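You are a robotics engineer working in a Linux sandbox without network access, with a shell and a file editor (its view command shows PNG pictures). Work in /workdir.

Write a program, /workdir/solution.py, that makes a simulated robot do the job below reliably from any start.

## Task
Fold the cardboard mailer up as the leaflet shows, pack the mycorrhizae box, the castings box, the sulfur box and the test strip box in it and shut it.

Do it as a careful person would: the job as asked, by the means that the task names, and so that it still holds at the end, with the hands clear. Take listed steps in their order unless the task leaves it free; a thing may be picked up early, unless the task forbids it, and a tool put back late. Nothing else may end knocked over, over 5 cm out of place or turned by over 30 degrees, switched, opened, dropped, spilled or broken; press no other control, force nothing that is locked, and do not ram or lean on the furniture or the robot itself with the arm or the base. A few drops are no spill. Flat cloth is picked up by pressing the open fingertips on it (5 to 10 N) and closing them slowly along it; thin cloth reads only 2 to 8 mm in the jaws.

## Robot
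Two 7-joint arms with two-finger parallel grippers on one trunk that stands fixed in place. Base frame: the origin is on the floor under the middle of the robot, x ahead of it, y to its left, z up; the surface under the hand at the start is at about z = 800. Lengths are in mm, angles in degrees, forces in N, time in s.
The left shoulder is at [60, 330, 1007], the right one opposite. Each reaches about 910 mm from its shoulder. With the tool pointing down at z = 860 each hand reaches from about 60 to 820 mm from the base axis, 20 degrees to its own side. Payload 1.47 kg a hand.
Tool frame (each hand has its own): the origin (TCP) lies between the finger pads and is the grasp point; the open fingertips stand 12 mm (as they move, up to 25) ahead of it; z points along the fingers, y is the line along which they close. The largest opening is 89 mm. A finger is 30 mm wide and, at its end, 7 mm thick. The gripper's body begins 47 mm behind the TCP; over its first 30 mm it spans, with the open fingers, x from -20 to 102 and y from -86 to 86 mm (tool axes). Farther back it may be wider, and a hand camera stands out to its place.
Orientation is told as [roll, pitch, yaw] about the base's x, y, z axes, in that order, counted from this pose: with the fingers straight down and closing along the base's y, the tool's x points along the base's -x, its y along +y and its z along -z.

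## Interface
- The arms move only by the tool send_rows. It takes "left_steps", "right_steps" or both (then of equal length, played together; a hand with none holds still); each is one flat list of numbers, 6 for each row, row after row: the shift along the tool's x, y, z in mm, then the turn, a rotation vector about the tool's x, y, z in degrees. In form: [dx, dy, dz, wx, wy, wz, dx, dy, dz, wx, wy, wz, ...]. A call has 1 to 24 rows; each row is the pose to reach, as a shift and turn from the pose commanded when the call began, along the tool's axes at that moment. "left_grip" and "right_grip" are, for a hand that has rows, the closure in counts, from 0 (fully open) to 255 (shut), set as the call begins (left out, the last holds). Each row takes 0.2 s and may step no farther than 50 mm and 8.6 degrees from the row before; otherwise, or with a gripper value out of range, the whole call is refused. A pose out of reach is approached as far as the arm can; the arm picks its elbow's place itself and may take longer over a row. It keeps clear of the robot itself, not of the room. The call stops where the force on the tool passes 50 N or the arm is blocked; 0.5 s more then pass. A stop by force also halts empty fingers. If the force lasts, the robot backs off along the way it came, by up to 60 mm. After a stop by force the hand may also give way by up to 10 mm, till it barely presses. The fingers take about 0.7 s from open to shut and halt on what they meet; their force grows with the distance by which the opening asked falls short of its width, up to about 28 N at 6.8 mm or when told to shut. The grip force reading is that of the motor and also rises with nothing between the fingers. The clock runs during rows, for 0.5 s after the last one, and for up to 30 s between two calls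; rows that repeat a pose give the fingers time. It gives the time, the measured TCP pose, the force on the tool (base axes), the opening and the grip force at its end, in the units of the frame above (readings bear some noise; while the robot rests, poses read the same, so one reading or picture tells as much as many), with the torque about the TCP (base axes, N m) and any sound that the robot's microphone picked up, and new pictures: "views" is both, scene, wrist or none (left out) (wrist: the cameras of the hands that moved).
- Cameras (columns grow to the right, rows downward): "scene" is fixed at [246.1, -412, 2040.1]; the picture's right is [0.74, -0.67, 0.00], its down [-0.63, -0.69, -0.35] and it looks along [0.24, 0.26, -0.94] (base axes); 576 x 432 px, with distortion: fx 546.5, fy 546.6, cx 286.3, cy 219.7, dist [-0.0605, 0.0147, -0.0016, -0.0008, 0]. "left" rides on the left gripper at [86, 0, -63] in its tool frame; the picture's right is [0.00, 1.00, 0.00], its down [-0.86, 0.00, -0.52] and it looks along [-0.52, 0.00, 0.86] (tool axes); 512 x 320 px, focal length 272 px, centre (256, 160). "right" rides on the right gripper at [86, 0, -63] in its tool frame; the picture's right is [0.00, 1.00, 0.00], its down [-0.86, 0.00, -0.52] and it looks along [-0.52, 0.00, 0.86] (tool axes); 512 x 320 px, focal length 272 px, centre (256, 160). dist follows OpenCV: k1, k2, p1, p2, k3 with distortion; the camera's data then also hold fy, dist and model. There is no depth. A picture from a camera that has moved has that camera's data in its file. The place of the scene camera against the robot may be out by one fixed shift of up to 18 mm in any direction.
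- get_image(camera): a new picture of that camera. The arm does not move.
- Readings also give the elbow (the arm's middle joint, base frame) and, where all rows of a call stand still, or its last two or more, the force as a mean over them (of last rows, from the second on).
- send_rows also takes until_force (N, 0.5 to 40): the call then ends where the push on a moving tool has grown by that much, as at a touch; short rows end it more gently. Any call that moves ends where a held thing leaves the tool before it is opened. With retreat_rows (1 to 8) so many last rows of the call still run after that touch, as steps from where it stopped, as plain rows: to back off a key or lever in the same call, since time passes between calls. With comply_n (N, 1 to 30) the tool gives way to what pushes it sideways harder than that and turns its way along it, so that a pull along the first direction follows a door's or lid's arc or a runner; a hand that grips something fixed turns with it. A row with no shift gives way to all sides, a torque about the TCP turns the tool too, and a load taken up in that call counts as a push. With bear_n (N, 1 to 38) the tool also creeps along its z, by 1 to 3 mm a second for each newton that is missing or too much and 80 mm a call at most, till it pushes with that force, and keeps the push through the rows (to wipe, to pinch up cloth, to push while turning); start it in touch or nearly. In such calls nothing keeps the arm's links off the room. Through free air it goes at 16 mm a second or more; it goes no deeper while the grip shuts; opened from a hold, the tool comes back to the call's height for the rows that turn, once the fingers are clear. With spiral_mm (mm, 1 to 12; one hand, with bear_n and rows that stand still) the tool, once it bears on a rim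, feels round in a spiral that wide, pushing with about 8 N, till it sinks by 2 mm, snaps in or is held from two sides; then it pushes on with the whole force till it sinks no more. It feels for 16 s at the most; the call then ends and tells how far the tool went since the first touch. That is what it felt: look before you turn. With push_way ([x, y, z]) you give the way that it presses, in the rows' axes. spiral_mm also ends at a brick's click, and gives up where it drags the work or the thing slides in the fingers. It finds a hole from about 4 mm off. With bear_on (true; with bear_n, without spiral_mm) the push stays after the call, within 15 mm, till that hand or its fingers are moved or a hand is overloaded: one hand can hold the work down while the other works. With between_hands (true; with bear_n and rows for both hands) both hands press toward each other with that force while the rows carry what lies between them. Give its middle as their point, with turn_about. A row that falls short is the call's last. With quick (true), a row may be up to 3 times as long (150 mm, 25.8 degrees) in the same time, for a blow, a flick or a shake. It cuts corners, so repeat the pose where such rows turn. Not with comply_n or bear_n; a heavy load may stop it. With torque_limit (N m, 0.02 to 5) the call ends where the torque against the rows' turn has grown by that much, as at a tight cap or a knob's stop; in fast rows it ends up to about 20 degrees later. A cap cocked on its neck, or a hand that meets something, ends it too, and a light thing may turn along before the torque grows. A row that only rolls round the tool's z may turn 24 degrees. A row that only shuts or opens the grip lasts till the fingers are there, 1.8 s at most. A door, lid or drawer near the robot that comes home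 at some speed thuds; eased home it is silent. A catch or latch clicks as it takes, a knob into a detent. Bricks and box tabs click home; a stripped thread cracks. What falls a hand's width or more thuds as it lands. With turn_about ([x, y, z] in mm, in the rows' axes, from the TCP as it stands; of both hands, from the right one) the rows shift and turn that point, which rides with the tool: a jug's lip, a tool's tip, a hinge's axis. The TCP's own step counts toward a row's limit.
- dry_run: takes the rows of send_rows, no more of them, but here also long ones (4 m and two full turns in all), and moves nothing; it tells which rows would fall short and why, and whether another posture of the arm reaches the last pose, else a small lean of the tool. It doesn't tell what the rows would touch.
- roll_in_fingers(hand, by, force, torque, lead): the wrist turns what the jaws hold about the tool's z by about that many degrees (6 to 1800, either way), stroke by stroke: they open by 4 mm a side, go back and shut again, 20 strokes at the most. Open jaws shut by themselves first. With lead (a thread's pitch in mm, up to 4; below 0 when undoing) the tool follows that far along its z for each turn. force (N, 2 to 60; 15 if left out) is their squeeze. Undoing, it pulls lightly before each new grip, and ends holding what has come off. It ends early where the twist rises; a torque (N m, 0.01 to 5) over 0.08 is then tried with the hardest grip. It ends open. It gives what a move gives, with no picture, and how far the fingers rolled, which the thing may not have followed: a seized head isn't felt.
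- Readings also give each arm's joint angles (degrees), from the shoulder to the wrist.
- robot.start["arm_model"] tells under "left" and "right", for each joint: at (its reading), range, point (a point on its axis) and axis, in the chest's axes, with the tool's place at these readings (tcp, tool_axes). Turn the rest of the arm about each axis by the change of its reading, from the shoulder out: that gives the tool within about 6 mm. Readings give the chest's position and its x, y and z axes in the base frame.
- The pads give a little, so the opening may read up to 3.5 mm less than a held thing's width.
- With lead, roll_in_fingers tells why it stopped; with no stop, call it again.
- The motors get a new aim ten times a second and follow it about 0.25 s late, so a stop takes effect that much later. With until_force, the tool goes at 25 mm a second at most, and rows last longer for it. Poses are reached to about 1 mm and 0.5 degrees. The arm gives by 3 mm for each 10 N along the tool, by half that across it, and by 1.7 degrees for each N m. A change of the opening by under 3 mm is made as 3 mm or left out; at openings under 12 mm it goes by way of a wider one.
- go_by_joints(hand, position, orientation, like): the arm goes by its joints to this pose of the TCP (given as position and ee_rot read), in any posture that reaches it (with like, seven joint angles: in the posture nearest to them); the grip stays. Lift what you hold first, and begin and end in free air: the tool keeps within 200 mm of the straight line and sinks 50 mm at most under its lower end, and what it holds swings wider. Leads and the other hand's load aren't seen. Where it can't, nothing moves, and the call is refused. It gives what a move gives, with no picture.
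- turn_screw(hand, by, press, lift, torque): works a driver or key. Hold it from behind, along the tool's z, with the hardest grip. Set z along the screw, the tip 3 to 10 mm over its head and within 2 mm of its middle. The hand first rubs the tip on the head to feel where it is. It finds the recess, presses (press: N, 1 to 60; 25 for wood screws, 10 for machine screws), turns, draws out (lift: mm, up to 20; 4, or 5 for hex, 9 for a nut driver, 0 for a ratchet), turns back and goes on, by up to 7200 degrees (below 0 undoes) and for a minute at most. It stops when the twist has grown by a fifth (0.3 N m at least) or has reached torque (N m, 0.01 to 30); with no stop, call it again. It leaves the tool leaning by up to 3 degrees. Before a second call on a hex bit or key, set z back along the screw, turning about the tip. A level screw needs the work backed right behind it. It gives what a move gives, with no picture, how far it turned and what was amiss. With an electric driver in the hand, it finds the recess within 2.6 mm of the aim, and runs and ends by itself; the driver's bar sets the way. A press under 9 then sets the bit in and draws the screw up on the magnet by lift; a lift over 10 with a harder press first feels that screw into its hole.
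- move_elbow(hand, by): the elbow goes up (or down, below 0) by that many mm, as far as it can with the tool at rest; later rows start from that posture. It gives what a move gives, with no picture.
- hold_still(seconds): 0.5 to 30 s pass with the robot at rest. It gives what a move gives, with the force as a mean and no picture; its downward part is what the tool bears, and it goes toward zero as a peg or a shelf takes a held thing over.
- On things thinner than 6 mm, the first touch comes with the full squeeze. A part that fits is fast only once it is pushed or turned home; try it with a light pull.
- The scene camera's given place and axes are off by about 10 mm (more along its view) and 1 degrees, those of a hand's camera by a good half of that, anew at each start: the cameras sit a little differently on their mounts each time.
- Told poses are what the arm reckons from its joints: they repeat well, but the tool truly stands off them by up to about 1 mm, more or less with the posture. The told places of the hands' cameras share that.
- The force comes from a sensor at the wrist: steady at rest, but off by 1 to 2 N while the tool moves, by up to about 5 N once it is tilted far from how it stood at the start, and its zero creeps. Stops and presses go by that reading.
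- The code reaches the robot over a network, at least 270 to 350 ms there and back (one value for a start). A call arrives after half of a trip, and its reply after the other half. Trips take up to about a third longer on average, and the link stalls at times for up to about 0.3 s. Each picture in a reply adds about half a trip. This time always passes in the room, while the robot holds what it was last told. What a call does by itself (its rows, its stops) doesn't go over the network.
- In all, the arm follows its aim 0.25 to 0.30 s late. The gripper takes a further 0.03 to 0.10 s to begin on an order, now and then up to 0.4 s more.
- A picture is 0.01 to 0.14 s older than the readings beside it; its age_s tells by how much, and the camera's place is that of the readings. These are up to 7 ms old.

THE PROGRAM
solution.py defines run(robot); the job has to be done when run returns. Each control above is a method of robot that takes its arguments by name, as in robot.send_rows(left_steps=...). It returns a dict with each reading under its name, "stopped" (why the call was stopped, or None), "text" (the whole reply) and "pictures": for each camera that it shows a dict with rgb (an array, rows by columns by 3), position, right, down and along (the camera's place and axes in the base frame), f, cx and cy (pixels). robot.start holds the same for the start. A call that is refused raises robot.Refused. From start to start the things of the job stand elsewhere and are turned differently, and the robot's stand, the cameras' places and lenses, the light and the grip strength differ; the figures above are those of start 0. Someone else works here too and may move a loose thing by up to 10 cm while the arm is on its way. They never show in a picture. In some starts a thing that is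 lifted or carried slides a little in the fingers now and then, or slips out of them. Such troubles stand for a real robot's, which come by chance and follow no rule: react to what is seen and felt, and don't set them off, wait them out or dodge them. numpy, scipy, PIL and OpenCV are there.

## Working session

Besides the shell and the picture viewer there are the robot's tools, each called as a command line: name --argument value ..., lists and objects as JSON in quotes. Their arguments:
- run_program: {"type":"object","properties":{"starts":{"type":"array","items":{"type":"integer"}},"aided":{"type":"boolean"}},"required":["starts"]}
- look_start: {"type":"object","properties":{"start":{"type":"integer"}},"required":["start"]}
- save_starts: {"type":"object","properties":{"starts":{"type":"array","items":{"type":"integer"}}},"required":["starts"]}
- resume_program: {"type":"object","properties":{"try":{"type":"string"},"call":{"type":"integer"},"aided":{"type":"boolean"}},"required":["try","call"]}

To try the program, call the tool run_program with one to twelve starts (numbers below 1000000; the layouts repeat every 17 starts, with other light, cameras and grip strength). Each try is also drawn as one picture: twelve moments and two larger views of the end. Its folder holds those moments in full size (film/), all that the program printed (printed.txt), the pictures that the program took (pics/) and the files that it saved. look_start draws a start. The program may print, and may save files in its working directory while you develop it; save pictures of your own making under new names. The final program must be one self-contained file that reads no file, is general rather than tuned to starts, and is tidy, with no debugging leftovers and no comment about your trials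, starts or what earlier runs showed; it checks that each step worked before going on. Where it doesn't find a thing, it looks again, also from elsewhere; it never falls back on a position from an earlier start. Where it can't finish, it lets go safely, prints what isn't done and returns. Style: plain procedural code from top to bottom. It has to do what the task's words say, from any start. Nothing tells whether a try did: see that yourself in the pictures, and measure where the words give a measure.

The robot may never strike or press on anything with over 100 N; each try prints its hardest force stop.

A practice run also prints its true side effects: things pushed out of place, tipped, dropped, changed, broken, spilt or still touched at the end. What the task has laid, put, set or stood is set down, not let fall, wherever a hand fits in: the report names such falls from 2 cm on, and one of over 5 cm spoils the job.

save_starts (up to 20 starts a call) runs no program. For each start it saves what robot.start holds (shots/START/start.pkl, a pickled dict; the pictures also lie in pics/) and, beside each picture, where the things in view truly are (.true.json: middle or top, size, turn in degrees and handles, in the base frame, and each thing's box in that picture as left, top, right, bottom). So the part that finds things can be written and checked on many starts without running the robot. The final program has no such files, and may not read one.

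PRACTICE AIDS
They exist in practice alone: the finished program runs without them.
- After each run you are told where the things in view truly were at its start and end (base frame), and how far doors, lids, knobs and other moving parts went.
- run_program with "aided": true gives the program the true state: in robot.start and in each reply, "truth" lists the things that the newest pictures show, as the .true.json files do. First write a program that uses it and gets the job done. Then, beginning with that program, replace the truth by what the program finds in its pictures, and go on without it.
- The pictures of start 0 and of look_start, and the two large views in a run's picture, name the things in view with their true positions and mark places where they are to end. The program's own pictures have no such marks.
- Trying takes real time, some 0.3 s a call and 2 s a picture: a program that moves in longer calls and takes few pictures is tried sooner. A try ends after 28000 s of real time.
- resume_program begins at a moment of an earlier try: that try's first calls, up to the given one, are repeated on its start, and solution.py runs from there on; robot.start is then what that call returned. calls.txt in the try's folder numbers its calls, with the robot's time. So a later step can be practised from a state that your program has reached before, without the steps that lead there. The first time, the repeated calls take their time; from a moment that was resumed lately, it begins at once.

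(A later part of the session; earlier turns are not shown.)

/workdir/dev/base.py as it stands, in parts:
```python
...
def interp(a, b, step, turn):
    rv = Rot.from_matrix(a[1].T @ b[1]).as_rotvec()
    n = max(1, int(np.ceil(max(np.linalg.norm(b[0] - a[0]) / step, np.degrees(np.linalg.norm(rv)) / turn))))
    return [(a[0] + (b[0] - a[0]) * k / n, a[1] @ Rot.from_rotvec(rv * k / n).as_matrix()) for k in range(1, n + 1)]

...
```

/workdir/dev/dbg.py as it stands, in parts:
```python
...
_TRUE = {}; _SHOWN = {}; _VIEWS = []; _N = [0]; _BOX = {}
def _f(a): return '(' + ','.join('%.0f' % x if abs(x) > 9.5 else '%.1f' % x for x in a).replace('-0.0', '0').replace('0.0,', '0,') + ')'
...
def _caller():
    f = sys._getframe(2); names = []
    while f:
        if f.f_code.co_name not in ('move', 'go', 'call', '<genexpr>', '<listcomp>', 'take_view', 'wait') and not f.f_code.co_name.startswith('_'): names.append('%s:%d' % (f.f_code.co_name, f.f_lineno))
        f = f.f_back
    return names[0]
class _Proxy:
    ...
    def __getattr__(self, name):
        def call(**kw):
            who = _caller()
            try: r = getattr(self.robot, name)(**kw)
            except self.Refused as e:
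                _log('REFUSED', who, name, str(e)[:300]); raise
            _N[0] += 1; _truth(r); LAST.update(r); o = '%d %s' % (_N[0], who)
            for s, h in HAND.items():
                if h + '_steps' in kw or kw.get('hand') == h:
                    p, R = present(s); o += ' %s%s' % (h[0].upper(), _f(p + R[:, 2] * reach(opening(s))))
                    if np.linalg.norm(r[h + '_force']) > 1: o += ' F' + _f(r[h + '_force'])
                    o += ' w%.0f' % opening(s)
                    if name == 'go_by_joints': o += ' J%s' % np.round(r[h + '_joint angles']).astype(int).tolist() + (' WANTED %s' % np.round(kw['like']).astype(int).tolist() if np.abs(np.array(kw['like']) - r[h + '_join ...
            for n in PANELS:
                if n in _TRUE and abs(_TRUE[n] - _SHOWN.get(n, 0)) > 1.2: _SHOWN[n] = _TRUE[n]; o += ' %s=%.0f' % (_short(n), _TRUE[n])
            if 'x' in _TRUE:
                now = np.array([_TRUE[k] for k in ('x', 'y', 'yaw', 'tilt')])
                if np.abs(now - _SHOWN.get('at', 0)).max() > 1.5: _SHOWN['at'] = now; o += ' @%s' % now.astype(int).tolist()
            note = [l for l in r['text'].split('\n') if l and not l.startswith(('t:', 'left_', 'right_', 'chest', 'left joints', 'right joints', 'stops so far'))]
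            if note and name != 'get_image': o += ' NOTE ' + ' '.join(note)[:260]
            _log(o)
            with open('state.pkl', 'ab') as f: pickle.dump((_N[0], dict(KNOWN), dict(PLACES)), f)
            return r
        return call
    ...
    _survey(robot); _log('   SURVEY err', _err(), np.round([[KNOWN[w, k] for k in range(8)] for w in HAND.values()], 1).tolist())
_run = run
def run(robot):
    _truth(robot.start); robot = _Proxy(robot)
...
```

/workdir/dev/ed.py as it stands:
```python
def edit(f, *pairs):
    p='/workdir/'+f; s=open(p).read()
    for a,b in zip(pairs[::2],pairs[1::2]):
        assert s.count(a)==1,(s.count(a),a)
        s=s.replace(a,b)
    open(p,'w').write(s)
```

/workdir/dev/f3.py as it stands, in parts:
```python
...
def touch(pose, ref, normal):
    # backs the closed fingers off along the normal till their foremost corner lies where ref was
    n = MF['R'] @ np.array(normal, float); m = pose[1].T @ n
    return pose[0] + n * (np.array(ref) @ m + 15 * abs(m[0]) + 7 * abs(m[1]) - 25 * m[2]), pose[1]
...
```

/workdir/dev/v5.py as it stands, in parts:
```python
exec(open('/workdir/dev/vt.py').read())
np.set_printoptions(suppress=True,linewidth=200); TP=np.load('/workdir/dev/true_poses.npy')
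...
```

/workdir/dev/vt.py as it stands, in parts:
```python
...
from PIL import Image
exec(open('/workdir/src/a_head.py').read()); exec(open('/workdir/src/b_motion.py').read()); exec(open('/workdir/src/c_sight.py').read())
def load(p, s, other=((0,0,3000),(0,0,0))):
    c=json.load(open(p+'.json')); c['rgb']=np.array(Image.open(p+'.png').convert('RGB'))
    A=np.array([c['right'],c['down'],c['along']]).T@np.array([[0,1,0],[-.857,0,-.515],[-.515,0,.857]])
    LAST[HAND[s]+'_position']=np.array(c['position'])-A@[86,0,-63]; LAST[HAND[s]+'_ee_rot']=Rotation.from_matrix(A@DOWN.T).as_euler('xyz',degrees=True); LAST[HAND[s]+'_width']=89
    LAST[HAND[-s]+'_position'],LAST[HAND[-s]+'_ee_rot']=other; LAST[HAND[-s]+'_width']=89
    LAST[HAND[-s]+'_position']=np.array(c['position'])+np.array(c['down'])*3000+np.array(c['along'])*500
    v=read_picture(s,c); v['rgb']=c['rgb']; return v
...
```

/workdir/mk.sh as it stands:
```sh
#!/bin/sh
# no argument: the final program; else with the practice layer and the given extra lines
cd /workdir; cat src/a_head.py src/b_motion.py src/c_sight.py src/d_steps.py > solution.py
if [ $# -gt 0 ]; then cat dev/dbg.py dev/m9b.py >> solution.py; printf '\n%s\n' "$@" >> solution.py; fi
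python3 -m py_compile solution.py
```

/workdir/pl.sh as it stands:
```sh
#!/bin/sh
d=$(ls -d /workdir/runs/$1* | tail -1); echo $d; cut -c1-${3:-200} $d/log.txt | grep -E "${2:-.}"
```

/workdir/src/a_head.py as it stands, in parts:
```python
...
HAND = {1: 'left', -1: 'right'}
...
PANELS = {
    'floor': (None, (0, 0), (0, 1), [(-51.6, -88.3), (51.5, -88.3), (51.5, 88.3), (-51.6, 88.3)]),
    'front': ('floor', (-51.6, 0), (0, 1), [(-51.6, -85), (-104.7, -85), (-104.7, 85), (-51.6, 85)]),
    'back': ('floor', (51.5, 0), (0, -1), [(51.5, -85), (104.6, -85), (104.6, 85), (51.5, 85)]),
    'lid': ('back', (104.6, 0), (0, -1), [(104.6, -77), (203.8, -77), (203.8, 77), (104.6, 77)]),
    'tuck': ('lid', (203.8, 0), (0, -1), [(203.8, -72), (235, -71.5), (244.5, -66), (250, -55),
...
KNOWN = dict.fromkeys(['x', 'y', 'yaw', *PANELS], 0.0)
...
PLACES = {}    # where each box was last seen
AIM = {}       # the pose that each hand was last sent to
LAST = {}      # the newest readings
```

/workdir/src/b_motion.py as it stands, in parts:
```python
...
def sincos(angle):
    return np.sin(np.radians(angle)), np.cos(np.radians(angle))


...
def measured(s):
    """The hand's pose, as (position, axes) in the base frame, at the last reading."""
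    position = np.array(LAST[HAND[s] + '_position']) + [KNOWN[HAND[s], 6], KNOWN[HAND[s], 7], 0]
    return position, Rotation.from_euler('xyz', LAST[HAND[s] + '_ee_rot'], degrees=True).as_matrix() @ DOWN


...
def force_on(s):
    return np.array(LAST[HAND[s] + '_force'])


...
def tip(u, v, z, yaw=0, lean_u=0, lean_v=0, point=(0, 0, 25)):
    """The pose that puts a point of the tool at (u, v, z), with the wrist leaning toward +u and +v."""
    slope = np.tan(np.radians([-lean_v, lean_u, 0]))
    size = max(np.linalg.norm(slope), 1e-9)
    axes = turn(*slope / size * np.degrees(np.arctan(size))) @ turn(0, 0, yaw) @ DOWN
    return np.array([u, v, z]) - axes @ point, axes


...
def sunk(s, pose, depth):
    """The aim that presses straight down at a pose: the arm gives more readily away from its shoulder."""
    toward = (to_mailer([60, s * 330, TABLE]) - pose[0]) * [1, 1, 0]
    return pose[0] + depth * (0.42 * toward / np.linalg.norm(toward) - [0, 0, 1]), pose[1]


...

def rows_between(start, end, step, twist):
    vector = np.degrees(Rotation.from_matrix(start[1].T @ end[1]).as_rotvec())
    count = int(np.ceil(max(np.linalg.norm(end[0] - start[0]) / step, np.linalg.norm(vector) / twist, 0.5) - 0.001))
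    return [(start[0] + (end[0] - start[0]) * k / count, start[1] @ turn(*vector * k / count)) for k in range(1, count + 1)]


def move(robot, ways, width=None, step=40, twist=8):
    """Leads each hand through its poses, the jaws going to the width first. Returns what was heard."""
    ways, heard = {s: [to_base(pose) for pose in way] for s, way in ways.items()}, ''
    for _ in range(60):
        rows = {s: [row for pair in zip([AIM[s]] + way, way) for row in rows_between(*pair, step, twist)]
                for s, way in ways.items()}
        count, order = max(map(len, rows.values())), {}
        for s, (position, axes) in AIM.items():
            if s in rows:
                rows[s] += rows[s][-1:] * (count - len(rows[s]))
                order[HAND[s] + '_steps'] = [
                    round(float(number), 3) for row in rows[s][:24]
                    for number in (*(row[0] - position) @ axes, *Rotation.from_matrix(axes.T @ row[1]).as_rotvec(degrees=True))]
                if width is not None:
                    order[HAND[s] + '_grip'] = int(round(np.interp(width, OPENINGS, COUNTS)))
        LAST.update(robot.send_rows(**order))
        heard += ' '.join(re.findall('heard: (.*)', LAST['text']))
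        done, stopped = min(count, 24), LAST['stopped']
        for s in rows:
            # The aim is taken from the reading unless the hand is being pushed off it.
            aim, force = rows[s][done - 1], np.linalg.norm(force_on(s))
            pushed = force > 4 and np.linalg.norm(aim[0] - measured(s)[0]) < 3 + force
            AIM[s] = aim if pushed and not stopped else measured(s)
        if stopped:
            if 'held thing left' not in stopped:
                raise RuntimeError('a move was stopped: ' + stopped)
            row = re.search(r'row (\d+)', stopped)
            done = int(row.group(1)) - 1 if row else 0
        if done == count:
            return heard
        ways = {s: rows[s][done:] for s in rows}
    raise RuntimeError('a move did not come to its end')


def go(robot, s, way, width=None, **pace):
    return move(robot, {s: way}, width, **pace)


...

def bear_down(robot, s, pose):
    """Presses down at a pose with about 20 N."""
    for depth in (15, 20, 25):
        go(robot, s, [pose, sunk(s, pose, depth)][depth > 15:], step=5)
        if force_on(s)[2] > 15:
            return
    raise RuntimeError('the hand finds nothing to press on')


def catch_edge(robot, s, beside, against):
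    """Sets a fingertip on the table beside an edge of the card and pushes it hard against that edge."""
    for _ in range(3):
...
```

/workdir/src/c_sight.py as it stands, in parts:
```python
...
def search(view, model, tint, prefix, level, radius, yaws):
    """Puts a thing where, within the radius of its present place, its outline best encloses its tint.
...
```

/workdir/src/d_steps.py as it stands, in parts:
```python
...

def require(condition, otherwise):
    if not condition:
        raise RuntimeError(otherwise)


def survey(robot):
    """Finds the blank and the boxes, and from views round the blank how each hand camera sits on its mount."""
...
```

```bash
cd /workdir && grep -n "click" -B14 -A5 runs/058_start9/log.txt | cut -c1-200 | head -70
```

```text
72-shut   (18.6,-85.6,8.6) F(-2.6,-2.1,18.7) w10 [519, 31, 801] 2 tilt0 rbe=89.5 rfe=89.5 riw=108.7 row=89.9 rwt=71.4  
73-relax  (19.1,-85.4,8.7) F(0.2,-0.0,-0.4) w16 [518, 31, 802] 2 tilt0 rbe=89.4 rfe=89.4 riw=103.5 row=89.6 rwt=75.4  
74-palm   (19.1,-85.4,8.7) F(0.1,-0.0,-0.4) w16 [518, 31, 802] 2 tilt0 rbe=89.4 rfe=89.4 riw=103.4 row=89.6 rwt=75.5  
75-shut   (18.6,-85.8,8.8) F(-0.2,-0.8,0.0) w10 [518, 31, 802] 2 tilt0 rbe=89.5 rfe=89.5 riw=104.2 row=90 rwt=76.2  
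76-relax  (19.5,-85.1,8.3) F(-0.1,1.0,0.8) w15 [518, 31, 801] 2 tilt0 rbe=89.4 rfe=89.4 riw=101.3 row=89.5 rwt=77.7  
77-palm   (19.2,-85.5,8.5) F(0.2,0.2,-0.2) w15 [518, 31, 802] 2 tilt0 rbe=89.4 rfe=89.4 riw=101.3 row=89.6 rwt=77.7  
78-shut   (18.9,-86.1,8.8) F(0.6,-0.5,0.0) w10 [518, 31, 802] 2 tilt0 rbe=89.5 rfe=89.5 riw=102.2 row=90 rwt=78.2  
79-relax  (18.7,-86.1,8.9) F(0.3,0.3,-0.4) w15 [518, 31, 802] 2 tilt0 rbe=89.4 rfe=89.4 riw=100.9 row=89.6 rwt=78.1  
80-up     (1.1,-146.1,163.6) F(0.4,-0.0,-0.3) w23 [518, 31, 802] 2 tilt0 B=85.6 F=87.8  
81-   jump right [-10 -17  32 149 -36   0  62] [ 109  -23  -76  117  -24   70 -140] 
82-free   (-49.9,178.9,160.6) F(-0.4,-0.8,-0.3) w25 [517, 30, 801] 1 tilt0 rbe=89.4 riw=100.9 row=89.6 rwt=78.1  
83-over   (-5.9,-85.4,25.1) F(0.1,-0.3,0.0) w29 [517, 30, 801] 1 tilt0 B=85.9 F=88 rbe=89.4 riw=100.9 row=89.6 rwt=78.1  
84-shut   (-5.0,-85.2,25.5) F(0.1,-0.3,0.0) w10 [518, 30, 802] 1 tilt0 B=85.9 F=88 rbe=89.4 riw=101.5 row=89.7 rwt=78.9  
85-bear   (-5.1,-85.2,25.3) F(2.0,-1.8,25.2) w10 [518, 30, 802] 1 tilt0 B=85.9 F=88 rbe=89.4 riw=101.2 row=89.7 rwt=79.2  
86:   NOTE heard: click
87-edge   (-25.4,198.0,-0.6) F(-3.3,12.0,3.4) w47 [518, 30, 802] 1 tilt0 F=88 lfe=86.3 low=0.6  
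88-arc    (-24.4,169.1,43.4) F(-1.3,3.2,5.5) w46 [518, 30, 802] 1 tilt0 F=88 lfe=86.2 liw=65.3 lwt=5.3  
89-deep   (-25.4,160.6,26.1) F(-0.6,0.8,-0.1) w45 [518, 30, 802] 1 tilt0 lbe=83.8 lfe=86.2 liw=45.7 low=6.3 lwt=6.1  
90-grip   (-25.4,158.4,26.2) F(0.5,-3.0,0.2) w3 [518, 30, 802] 1 tilt0 F=88.2 lfe=86.2 liw=46.9 low=5.5 lwt=6.9  
91-lift   (-21.5,136.4,62.9) F(-3.8,1.9,0.0) w3 [519, 31, 804] 0 tilt1 lfe=86.2 liw=46.5 llw=1.4 low=35.7 lwt=8.1  
--
99-press  (-7.1,82.2,54.3) F(-1.5,3.5,16.3) w0 [518, 28, 801] 0 tilt0 lbe=98.5 lfe=98.6 liw=29.9 llw=1.4 low=90.8 lwt=90.8  
100-up     (-49.0,179.4,161.1) F(-0.2,-0.1,-0.5) w0 [517, 28, 802] 1 tilt0 B=88.6 F=88.5 liw=29.9 llw=1.4  
101-   jump left [  92  -28  -66  123  -27   71 -140] [ 69 -31 -50 149 -86  26  91] 
102-near   (16.2,141.1,35.2) F(-0.4,1.3,2.2) w30 [516, 28, 801] 1 tilt0 lbe=85 lfe=86.2 liw=31.6 llw=1.4 low=50.1 lwt=70.2  
103-sweep  (16.4,90.1,48.9) F(0.4,0.7,-0.1) w30 [516, 27, 802] 1 tilt0 lbe=89 lfe=89 liw=30.1 llw=1.4 low=85.8 lwt=53.3  
104-roll   (16.6,89.9,18.3) F(-0.0,-1.2,1.0) w30 [515, 27, 801] 1 tilt0 lbe=89.3 lfe=89.3 liw=53.6 llw=1.4 low=88.6 lwt=98.1  
105-narrow (16.6,80.4,18.7) F(2.1,-5.5,3.7) w16 [515, 28, 801] 1 tilt0 lbe=89.4 lfe=89.4 liw=93.8 llw=1.4 low=89 lwt=76.5  
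106-palm   (18.0,80.0,10.3) F(-1.7,-2.8,20.3) w16 [515, 28, 801] 1 tilt0 lbe=89.5 lfe=89.5 liw=98.5 llw=1.4 low=89.7 lwt=73.3  
107-shut   (18.3,83.2,9.3) F(-2.2,2.1,21.7) w9 [515, 28, 801] 1 tilt0 lbe=89.5 lfe=89.5 liw=109.1 llw=1.4 low=90 lwt=71  
108-relax  (18.9,82.9,9.3) F(0.3,-0.0,-0.5) w15 [514, 28, 802] 1 tilt0 lbe=89.4 lfe=89.4 liw=102.1 llw=1.4 low=89.6 lwt=76.9  
109-palm   (18.9,82.9,9.3) F(0.3,-0.0,-0.3) w15 [514, 28, 802] 1 tilt0 lbe=89.4 lfe=89.4 liw=101.7 llw=1.4 low=89.6 lwt=77.4  
110-shut   (18.8,83.5,9.4) F(-0.9,2.7,0.0) w10 [513, 28, 802] 1 tilt0 lbe=89.5 lfe=89.5 liw=101.5 llw=1.3 low=90 lwt=79  
111-relax  (18.4,82.9,9.3) F(0.3,-0.0,-0.1) w15 [513, 28, 802] 1 tilt0 lbe=89.4 lfe=89.4 liw=99.8 llw=1.3 low=89.5 lwt=79.3  
112-palm   (18.5,82.9,9.3) F(0.2,-0.0,-0.1) w15 [512, 29, 802] 1 tilt0 lbe=89.4 lfe=89.4 liw=99.7 llw=1.3 low=89.5 lwt=79.4  
113:   NOTE heard: click
114-shut   (18.3,84.0,9.2) F(-0.4,2.8,0.0) w10 [512, 28, 802] 1 tilt0 lbe=89.6 lfe=89.6 liw=100.2 llw=1.3 low=90.1 lwt=80.3  
115-relax  (18.4,83.0,9.3) F(0.2,-0.0,-0.3) w15 [512, 29, 802] 1 tilt0 lbe=89.4 lfe=89.4 liw=98.8 llw=1.3 low=89.5 lwt=80.3  
116-up     (-0.2,145.7,163.8) F(0.1,-0.1,-0.2) w23 [512, 29, 802] 1 tilt0 B=89.1 F=89.1 llw=1.3  
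117-   jump left [ 83 -44 -59 149 -93  41  92] [  87  -23  -62  124  -22   70 -144] 
118-free   (-50.1,-180.8,160.5) F(-0.2,-0.1,-0.5) w24 [511, 28, 801] 1 tilt0 liw=98.8 llw=1.3 low=89.5 lwt=80.3  
```

```bash
cd /workdir && ls runs/064_start16 runs/064_start16/film; tail -12 runs/064_start16/calls.txt | cut -c1-330; grep -n "bear_n\|bear_on\|push_way\|until_force" dev/*.py | cut -c1-200 | head -20
```

```text
runs/064_start16:
calls.txt
film
film.png
log.txt
pics
printed.txt
solution.py
state.pkl
views.pkl

runs/064_start16/film:
00_0s.png
01_12s.png
02_19s.png
03_30s.png
04_43s.png
05_50s.png
06_67s.png
07_72s.png
08_84s.png
09_97s.png
10_103s.png
11_111s.png
35 82.2 s send_rows
36 84.0 s send_rows
37 89.6 s send_rows
38 92.0 s send_rows
39 97.0 s send_rows
40 100.2 s send_rows
41 101.5 s send_rows
42 102.7 s send_rows
43 104.0 s send_rows
44 105.2 s send_rows
45 108.5 s send_rows
46 110.9 s send_rows
dev/exp.py:47:    move(robot, **{h: tip(u, v, -2, yaw, tu, tv, o)}, until_force=5, step=2)
dev/exp.py:48:    return move(robot, **{h: [CMD[h]] * 4}, bear_n=n, bear_on=True)
dev/exp.py:64:    r = move(robot, **{h: [CMD[h]] * 5}, bear_n=n, bear_on=True); lg('hold', r, h, o)
```

View /workdir/runs/064_start16/film/11_111s.png

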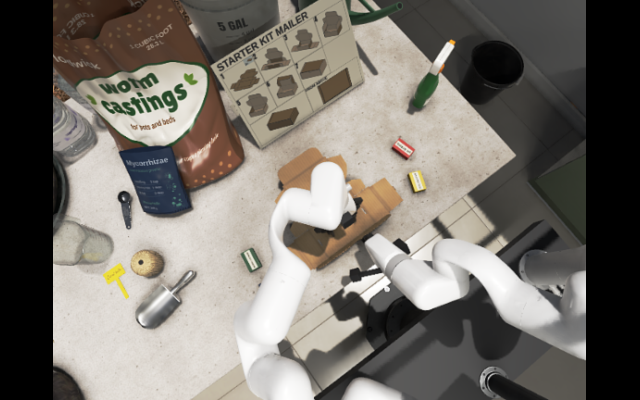

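```bash
cd /workdir && sed -n 35,70p dev/exp.py | cut -c1-220; grep -ln "bear_on" runs/*/solution.py | head -30
```

```text
def fmt(a):
    return '(' + ','.join('%.1f' % x for x in a) + ')'
def ext(w):
    return float(np.interp(w, [0, 7.7, 19.2, 37.2, 54.4, 72.4, 89.2], [25, 25.4, 25.9, 25.0, 22.6, 18.3, 11.5]))
def grip(w):
    return int(round(np.interp(w, [0, 7.7, 19.2, 37.2, 54.4, 72.4, 89.2], [255, 230, 200, 150, 100, 50, 0])))
def sc(a): return np.sin(np.radians(a)), np.cos(np.radians(a))
def lg(t, r, h='right', off=(0, 0, 25)):
    print('%-7s' % t, fmt(where(r, h, off)), 'F' + fmt(MF['R'].T @ np.array(r[h + '_force'])), 'w%.0f' % r[h + '_width'], angles(r), (r['stopped'] or '')[:60], r.get('sound', '') or '')
def hold(robot, h, u, v, yaw, tu, tv, w=72, n=25):
    o = (0, 0, ext(w))
    move(robot, **{h: tip(u, v, 12, yaw, tu, tv, o), h + '_grip': grip(w)})
    move(robot, **{h: tip(u, v, -2, yaw, tu, tv, o)}, until_force=5, step=2)
    return move(robot, **{h: [CMD[h]] * 4}, bear_n=n, bear_on=True)
def up(robot, h, dz):
    CMD[h] = (CMD[h][0], CMD[h][1])
    return move(robot, **{h: (CMD[h][0] + [0, 0, dz], CMD[h][1])})
def settle(h):
    m = meas(LAST['r'], h)
    if np.linalg.norm(m[0] - CMD[h][0]) > 8: print(LAST['r']['text']); raise SystemExit
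    CMD[h] = m
def reframe(r):
    for t in r['truth']:
        if t['name'] == 'cardboard mailer': set_frame(t['centre'][0], t['centre'][1], t['yaw'] + 90)
def hold(robot, h, u, v, yaw, tu, tv, w=72, n=25, z=12):
    o = (0, 0, ext(w))
    move(robot, **{h: tip(u, v, z, yaw, tu, tv, o), h + '_grip': grip(w)})
    settle(h)
    move(robot, **{h: tip(u, v, 0, yaw, tu, tv, o)}, step=4)
    r = move(robot, **{h: [CMD[h]] * 5}, bear_n=n, bear_on=True); lg('hold', r, h, o)
    return r
def lift(robot, h, d=120):
    p, R = CMD[h]
    r = move(robot, **{h: (p - R[:, 2] * 25, R)}, step=8); CMD[h] = meas(r, h)
    return move(robot, **{h: (CMD[h][0] - R[:, 2] * (d - 25), R)})
runs/004_start13/solution.py
runs/005_start13/solution.py
runs/006_start13/solution.py
runs/008_start13/solution.py
runs/009_start13/solution.py
runs/010_start13/solution.py
runs/011_start13/solution.py
runs/012_start13/solution.py
runs/013_start13/solution.py
runs/014_start13/solution.py
runs/015_start13/solution.py
runs/016_start13/solution.py
runs/017_start13/solution.py
runs/019_start13/solution.py
runs/020_start13/solution.py
runs/021_start1/solution.py
runs/022_start1/solution.py
runs/023_start1/solution.py
runs/024_start9/solution.py
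runs/025_start9/solution.py
runs/026_start9/solution.py
runs/027_start9/solution.py
runs/028_start9/solution.py
runs/029_start9/solution.py
runs/030_start9/solution.py
runs/031_start9/solution.py
runs/032_start9/solution.py
runs/033_start9/solution.py
runs/034_start9/solution.py
runs/035_start9/solution.py
```

```bash
cd /workdir && cat dev/ed.py; cat > /tmp/e1.py <<'EOF'
import sys; sys.path.insert(0, '/workdir/dev')
from ed import edit
edit('/workdir/src/b_motion.py',
'''def move(robot, ways, width=None, step=40, twist=8):
    """Leads each hand through its poses, the jaws going to the width first. Returns what was heard."""
''', '''def move(robot, ways, width=None, step=40, twist=8, **guard):
    """Leads each hand through its poses, the jaws going to the width first; a guard (until_force) ends it
    at a touch. Returns what was heard."""
''',
'''        LAST.update(robot.send_rows(**order))
''', '''        LAST.update(robot.send_rows(**order, **guard))
''',
'''        if stopped:
            if 'held thing left' not in stopped:
                raise RuntimeError('a move was stopped: ' + stopped)
            row = re.search(r'row (\\d+)', stopped)
            done = int(row.group(1)) - 1 if row else 0
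        if done == count:
            return heard
''', '''        if stopped and 'held thing left' in stopped:
            row = re.search(r'row (\\d+)', stopped)
            done = int(row.group(1)) - 1 if row else 0
        elif stopped:
            require(guard, 'a move was stopped: ' + stopped)
            return heard
        if done == count:
            return heard
''',
'''def rows_between(''', '''def require(condition, otherwise):
    if not condition:
        raise RuntimeError(otherwise)


def rows_between(''',
'''def bear_down(robot, s, pose):
    """Presses down at a pose with about 20 N."""
    for depth in (15, 20, 25):
        go(robot, s, [pose, sunk(s, pose, depth)][depth > 15:], step=5)
        if force_on(s)[2] > 15:
            return
    raise RuntimeError('the hand finds nothing to press on')
''', '''def bear_down(robot, s, pose):
    """Presses down at a pose with about 20 N."""
    depth = 13
    go(robot, s, [pose, sunk(s, pose, depth)], step=5)
    for _ in range(3):
        missing = 20 - force_on(s)[2]
        if abs(missing) > 4:
            depth += np.clip(missing / 2, -7, 7)
            go(robot, s, [sunk(s, pose, depth)], step=4)
    require(force_on(s)[2] > 12, 'the hand finds nothing to press on')
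''')
edit('/workdir/src/d_steps.py',
'''def require(condition, otherwise):
    if not condition:
        raise RuntimeError(otherwise)


''', '')
edit('/workdir/dev/dbg.py',
'''            who = _caller()
''', '''            who = _caller()
            with open('state.pkl', 'ab') as f: pickle.dump((_N[0], dict(KNOWN), dict(PLACES), dict(AIM), dict(_TRUE), dict(_BOX)), f)
''',
'''            with open('state.pkl', 'ab') as f: pickle.dump((_N[0], dict(KNOWN), dict(PLACES)), f)
''', '',
'''            for n in PANELS:
                if n in _TRUE and abs''', '''                elif np.linalg.norm(r[h + '_force']) > 4: o += ' [%s %s]' % (h[0], _f(r[h + '_force']))
            for n in PANELS:
                if n in _TRUE and abs''',
'''_run = run
''', '''def _resume(robot, run, n):
    with open('/workdir/runs/%s/state.pkl' % run, 'rb') as f:
        while True:
            st = pickle.load(f)
            if st[0] == n: break
    KNOWN.update(st[1]); PLACES.update(st[2]); LAST.update(robot.start); _N[0] = n
    AIM.update(st[3] if len(st) > 3 else {s: measured(s) for s in HAND})
    if len(st) > 4: _TRUE.update(st[4]); _BOX.update(st[5]); _SHOWN.update(st[4])
_run = run
''')
EOF
python3 /tmp/e1.py && cat > /tmp/x.py <<'EOF'
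def _main(robot):
    _resume(robot, '064_start16', 45); s = -1
    def behind(angle):
        sine, cosine = sincos(angle)
        return tip(-52 - 40 * cosine - 8.5 * sine, s * 30, 1.5 + 40 * sine - 8.5 * cosine, s * 90, -np.interp(angle, [90, 140], [40, 30]))
    for a in range(30, 151, 10):
        go(robot, s, [behind(a)])
EOF
./mk.sh "$(cat /tmp/x.py)"; cat dev/m9b.py | cut -c1-100
```

```text
def edit(f, *pairs):
    p='/workdir/'+f; s=open(p).read()
    for a,b in zip(pairs[::2],pairs[1::2]):
        assert s.count(a)==1,(s.count(a),a)
        s=s.replace(a,b)
    open(p,'w').write(s)
_MODEL = {'left': {'at': [63.6, -34.5, -24.66, 118.48, -13.76, 93.37, -137.86], 'range': [[-175.0, 1Traceback (most recent call last):
  File "/tmp/e1.py", line 3, in <module>
    edit('/workdir/src/b_motion.py',
    ~~~~^^^^^^^^^^^^^^^^^^^^^^^^^^^^
    '''def move(robot, ways, width=None, step=40, twist=8):
    ^^^^^^^^^^^^^^^^^^^^^^^^^^^^^^^^^^^^^^^^^^^^^^^^^^^^^^^
    ...<46 lines>...
        require(force_on(s)[2] > 12, 'the hand finds nothing to press on')
        ^^^^^^^^^^^^^^^^^^^^^^^^^^^^^^^^^^^^^^^^^^^^^^^^^^^^^^^^^^^^^^^^^^
    ''')
    ^^^^
  File "/workdir/dev/ed.py", line 2, in edit
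    p='/workdir/'+f; s=open(p).read()
                       ~~~~^^^
FileNotFoundError: [Errno 2] No such file or directory: '/workdir//workdir/src/b_motion.py'
cat: /tmp/x.py: No such file or directory
```

resume_program --try "064_start16" --call 45 --aided true

```text
start 16: the program ran to its end; ended at 151 s after 21 calls; force stops 0; side effects: none; picture: runs/065_start16/film.png
truly, at the start (base frame, mm): cardboard mailer middle [599.0, 92.0, 801.0], turned -98.0 degrees; mycorrhizae box middle [499.0, 375.0, 810.0], turned -4.0 degrees; cardboard mailer inside top [603.0, 92.0, 803.0], turned -98.0 degrees; castings box middle [602.0, 370.0, 810.0], turned -6.0 degrees; sulfur box middle [502.0, -175.0, 810.0], turned -21.0 degrees; test strip box middle [611.0, -209.0, 810.0], turned 14.0 degrees; cardboard mailer right front ear middle [507.0, -3.0, 801.0], turned to -0.0 degrees (shut 90.0, open 0.0); cardboard mailer right inner wall middle [574.0, -80.0, 801.0], turned to -0.0 degrees (shut 90.0, open 0.0); cardboard mailer right wall top middle [578.0, -51.0, 801.0], turned to -0.0 degrees (shut 90.0, open 0.0); cardboard mailer right outer wall middle [582.0, -22.0, 801.0], turned to -0.0 degrees (shut 90.0, open 0.0); cardboard mailer front wall middle [522.0, 103.0, 801.0], turned to 0.0 degrees (shut 90.0, open 0.0); cardboard mailer left front ear middle [538.0, 209.0, 801.0], turned to -0.0 degrees (shut 90.0, open 0.0); cardboard mailer right back ear middle [659.0, -25.0, 801.0], turned to 0.0 degrees (shut 90.0, open 0.0); cardboard mailer left wall top middle [620.0, 236.0, 801.0], turned to -0.0 degrees (shut 90.0, open 0.0); cardboard mailer left outer wall middle [615.0, 206.0, 801.0], turned to -0.0 degrees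 (shut 90.0, open 0.0); cardboard mailer left inner wall middle [624.0, 264.0, 801.0], turned to -0.0 degrees (shut 90.0, open 0.0)
truly, at the end (base frame, mm): cardboard mailer middle [529.0, 93.0, 801.0], turned -88.0 degrees; mycorrhizae box middle [499.0, 375.0, 810.0], turned -4.0 degrees; cardboard mailer inside top [533.0, 93.0, 803.0], turned -88.0 degrees; castings box middle [602.0, 370.0, 810.0], turned -6.0 degrees; sulfur box middle [502.0, -175.0, 810.0], turned -21.0 degrees; cardboard mailer right inner wall middle [534.0, -80.0, 802.0], turned to 0.0 degrees (shut 90.0, open 0.0); cardboard mailer left inner wall middle [523.0, 267.0, 802.0], turned to 0.0 degrees (shut 90.0, open 0.0); cardboard mailer right wall top middle [533.0, -51.0, 802.0], turned to 0.0 degrees (shut 90.0, open 0.0); cardboard mailer left wall top middle [524.0, 238.0, 802.0], turned to 0.0 degrees (shut 90.0, open 0.0); cardboard mailer right back ear middle [607.0, -12.0, 811.0], turned to 0.0 degrees (shut 90.0, open 0.0); cardboard mailer right outer wall middle [532.0, -22.0, 802.0], turned to 0.3 degrees (shut 90.0, open 0.0); cardboard mailer left back ear middle [600.0, 203.0, 811.0], turned to 0.0 degrees (shut 90.0, open 0.0); cardboard mailer left outer wall middle [525.0, 208.0, 802.0], turned to 0.3 degrees (shut 90.0, open 0.0); cardboard mailer right lid wing middle [678.0, 2.0, 842.0], turned to 0.1 degrees (shut 90.0, open 0.0); cardboard mailer left lid wing middle [673.0, 194.0, 842.0], turned to 0.1 degrees (shut 90.0, open 0.0); cardboard mailer right front ear middle [457.0, -16.0, 809.0], turned to 0.0 degrees (shut 90.0, open 0.0)
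truly, parts that move: cardboard mailer right front ear turns from 90 (shut) to 0 (open) degrees: -0 at the start, -0 to -0 on the way, 0 at the end; cardboard mailer right inner wall turns from 90 (shut) to 0 (open) degrees: -0 at the start, -0 to -0 on the way, 0 at the end; cardboard mailer right wall top turns from 90 (shut) to 0 (open) degrees: -0 at the start, -0 to -0 on the way, 0 at the end; cardboard mailer right outer wall turns from 90 (shut) to 0 (open) degrees: -0 at the start, -0 to 2 on the way, 0.3 at the end; cardboard mailer front wall turns from 90 (shut) to 0 (open) degrees: 0 at the start, 0 to 26 on the way, 17 at the end; cardboard mailer left front ear turns from 90 (shut) to 0 (open) degrees: -0 at the start, -0 to -0 on the way, 0 at the end; cardboard mailer right back ear turns from 90 (shut) to 0 (open) degrees: 0 at the start, 0 to 0 on the way, 0 at the end; cardboard mailer left wall top turns from 90 (shut) to 0 (open) degrees: -0 at the start, -0 to -0 on the way, 0 at the end
```

```bash
cd /workdir && sed -i "s#edit('/workdir/#edit('#" /tmp/e1.py && python3 /tmp/e1.py && cat > /tmp/x.py <<'EOF'
def _main(robot):
    _resume(robot, '064_start16', 45); s = -1
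    def behind(angle):
        sine, cosine = sincos(angle)
        return tip(-52 - 40 * cosine - 8.5 * sine, s * 30, 1.5 + 40 * sine - 8.5 * cosine, s * 90, -np.interp(angle, [90, 140], [40, 30]))
    for a in range(30, 151, 10):
        go(robot, s, [behind(a)])
EOF
./mk.sh "$(cat /tmp/x.py)" && tail -3 solution.py
```

```text
        return tip(-52 - 40 * cosine - 8.5 * sine, s * 30, 1.5 + 40 * sine - 8.5 * cosine, s * 90, -np.interp(angle, [90, 140], [40, 30]))
    for a in range(30, 151, 10):
        go(robot, s, [behind(a)])
```

resume_program --try "064_start16" --call 45 --aided true

```text
start 16: the program ran to its end; ended at 122 s after 13 calls; force stops 0; side effects: kit box is still touched; kit box front is still touched; picture: runs/066_start16/film.png
truly, at the start (base frame, mm): cardboard mailer middle [599.0, 92.0, 801.0], turned -98.0 degrees; mycorrhizae box middle [499.0, 375.0, 810.0], turned -4.0 degrees; cardboard mailer inside top [603.0, 92.0, 803.0], turned -98.0 degrees; castings box middle [602.0, 370.0, 810.0], turned -6.0 degrees; sulfur box middle [502.0, -175.0, 810.0], turned -21.0 degrees; test strip box middle [611.0, -209.0, 810.0], turned 14.0 degrees; cardboard mailer right front ear middle [507.0, -3.0, 801.0], turned to -0.0 degrees (shut 90.0, open 0.0); cardboard mailer right inner wall middle [574.0, -80.0, 801.0], turned to -0.0 degrees (shut 90.0, open 0.0); cardboard mailer right wall top middle [578.0, -51.0, 801.0], turned to -0.0 degrees (shut 90.0, open 0.0); cardboard mailer right outer wall middle [582.0, -22.0, 801.0], turned to -0.0 degrees (shut 90.0, open 0.0); cardboard mailer front wall middle [522.0, 103.0, 801.0], turned to 0.0 degrees (shut 90.0, open 0.0); cardboard mailer left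 front ear middle [538.0, 209.0, 801.0], turned to -0.0 degrees (shut 90.0, open 0.0); cardboard mailer right back ear middle [659.0, -25.0, 801.0], turned to 0.0 degrees (shut 90.0, open 0.0); cardboard mailer left wall top middle [620.0, 236.0, 801.0], turned to -0.0 degrees (shut 90.0, open 0.0); cardboard mailer left outer wall middle [615.0, 206.0, 801.0], turned to -0.0 degrees (shut 90.0, open 0.0); cardboard mailer left inner wall middle [624.0, 264.0, 801.0], turned to -0.0 degrees (shut 90.0, open 0.0)
truly, at the end (base frame, mm): cardboard mailer middle [519.0, 94.0, 801.0], turned -91.0 degrees; cardboard mailer inside top [523.0, 94.0, 803.0], turned -91.0 degrees; castings box middle [602.0, 370.0, 810.0], turned -6.0 degrees; sulfur box middle [502.0, -175.0, 810.0], turned -21.0 degrees; test strip box middle [611.0, -209.0, 810.0], turned 14.0 degrees; cardboard mailer front wall middle [486.0, 94.0, 819.0], turned to 137.5 degrees (shut 90.0, open 0.0); cardboard mailer back wall middle [594.0, 93.0, 812.0], turned to 23.7 degrees (shut 90.0, open 0.0); cardboard mailer right front ear middle [483.0, -13.0, 820.0], turned to -5.0 degrees (shut 90.0, open 0.0); cardboard mailer right outer wall middle [517.0, -21.0, 802.0], turned to 0.2 degrees (shut 90.0, open 0.0); cardboard mailer left outer wall middle [520.0, 209.0, 802.0], turned to 0.2 degrees (shut 90.0, open 0.0); cardboard mailer left front ear middle [485.0, 201.0, 820.0], turned to -5.0 degrees (shut 90.0, open 0.0); cardboard mailer left back ear middle [594.0, 200.0, 812.0], turned to 0.0 degrees (shut 90.0, open 0.0); cardboard mailer right back ear middle [592.0, -14.0, 812.0], turned to 0.0 degrees (shut 90.0, open 0.0); cardboard mailer right wall top middle [517.0, -51.0, 802.0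], turned to 0.0 degrees (shut 90.0, open 0.0); cardboard mailer lid middle [664.0, 92.0, 843.0], turned to 0.2 degrees (shut 90.0, open 0.0); cardboard mailer left wall top middle [520.0, 239.0, 802.0], turned to 0.0 degrees (shut 90.0, open 0.0)
truly, parts that move: cardboard mailer right front ear turns from 90 (shut) to 0 (open) degrees: -0 at the start, -5 to -0 on the way, -5 at the end; cardboard mailer right inner wall turns from 90 (shut) to 0 (open) degrees: -0 at the start, -0 to -0 on the way, -0 at the end; cardboard mailer right wall top turns from 90 (shut) to 0 (open) degrees: -0 at the start, -0 to -0 on the way, 0 at the end; cardboard mailer right outer wall turns from 90 (shut) to 0 (open) degrees: -0 at the start, -0 to 2 on the way, 0.2 at the end; cardboard mailer front wall turns from 90 (shut) to 0 (open) degrees: 0 at the start, 0 to 137.5 on the way, 137.5 at the end; cardboard mailer left front ear turns from 90 (shut) to 0 (open) degrees: -0 at the start, -5 to -0 on the way, -5 at the end; cardboard mailer right back ear turns from 90 (shut) to 0 (open) degrees: 0 at the start, 0 to 0 on the way, 0 at the end; cardboard mailer left wall top turns from 90 (shut) to 0 (open) degrees: -0 at the start, -0 to -0 on the way, 0 at the end
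```

```bash
cd /workdir && ./pl.sh 066 . 200
```

```text
/workdir/runs/066_start16
46 run:1047 [l (-0.1,1.1,26)] R(-91,-30,14) F(-2.0,-0.1,-4.4) w0 F=29 B=24 lw=2 rw=2 @[519, 94, -1, 6]
47 run:1047 [l (-0.2,1.1,26)] R(-88,-30,21) F(-2.0,-0.7,-4.6) w0 F=38
48 run:1047 [l (0.1,1.0,26)] R(-84,-30,27) F(-2.0,0.4,-4.9) w0 F=44
49 run:1047 [l (0,1.2,27)] R(-80,-30,32) F(-3.7,-0.4,-4.8) w0 F=50
50 run:1047 [l (0.1,1.0,26)] R(-75,-30,36) F(-3.5,-0.5,-4.9) w0 F=60
51 run:1047 [l (1.1,-0.2,22)] R(-69,-29,40) F(-3.3,0.2,-4.4) w0 F=75 @[518, 94, -1, 0]
52 run:1047 [l (1.3,-0.1,22)] R(-62,-29,42) F(-3.7,0.1,-3.1) w0 F=84
53 run:1047 [l (1.2,0,22)] R(-55,-29,44) F(-3.3,0.2,-2.4) w0 F=93
54 run:1047 [l (1.7,-0.1,22)] R(-47,-30,43) F(-4.4,-0.1,-2.1) w0 F=102
55 run:1047 [l (1.3,-0.1,22)] R(-40,-29,42) F(-4.1,-0.3,-1.5) w0 F=110
56 run:1047 [l (1.4,0,22)] R(-32,-29,40) F(-2.7,-1.0,2.4) w0 F=120
57 run:1047 [l (1.4,0,22)] R(-27,-30,35) F(-2.1,-0.5,3.0) w0 F=129 lw=0 rw=0
58 run:1047 [l (1.7,-0.1,22)] R(-22,-30,30) F(-4.4,-1.0,6.6) w0 F=137 lfe=-4 rfe=-4
END F=137 B=24 LID=0 lfe=-4 rfe=-4 lbe=0 rbe=0 lw=0 rw=0 lrim=0 rrim=0 {'cast': '(80,277,10,0.0)', 'sulf': '(-13,-270,10,0.0)', 'test': '(97,-302,10,0.0)'}
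```

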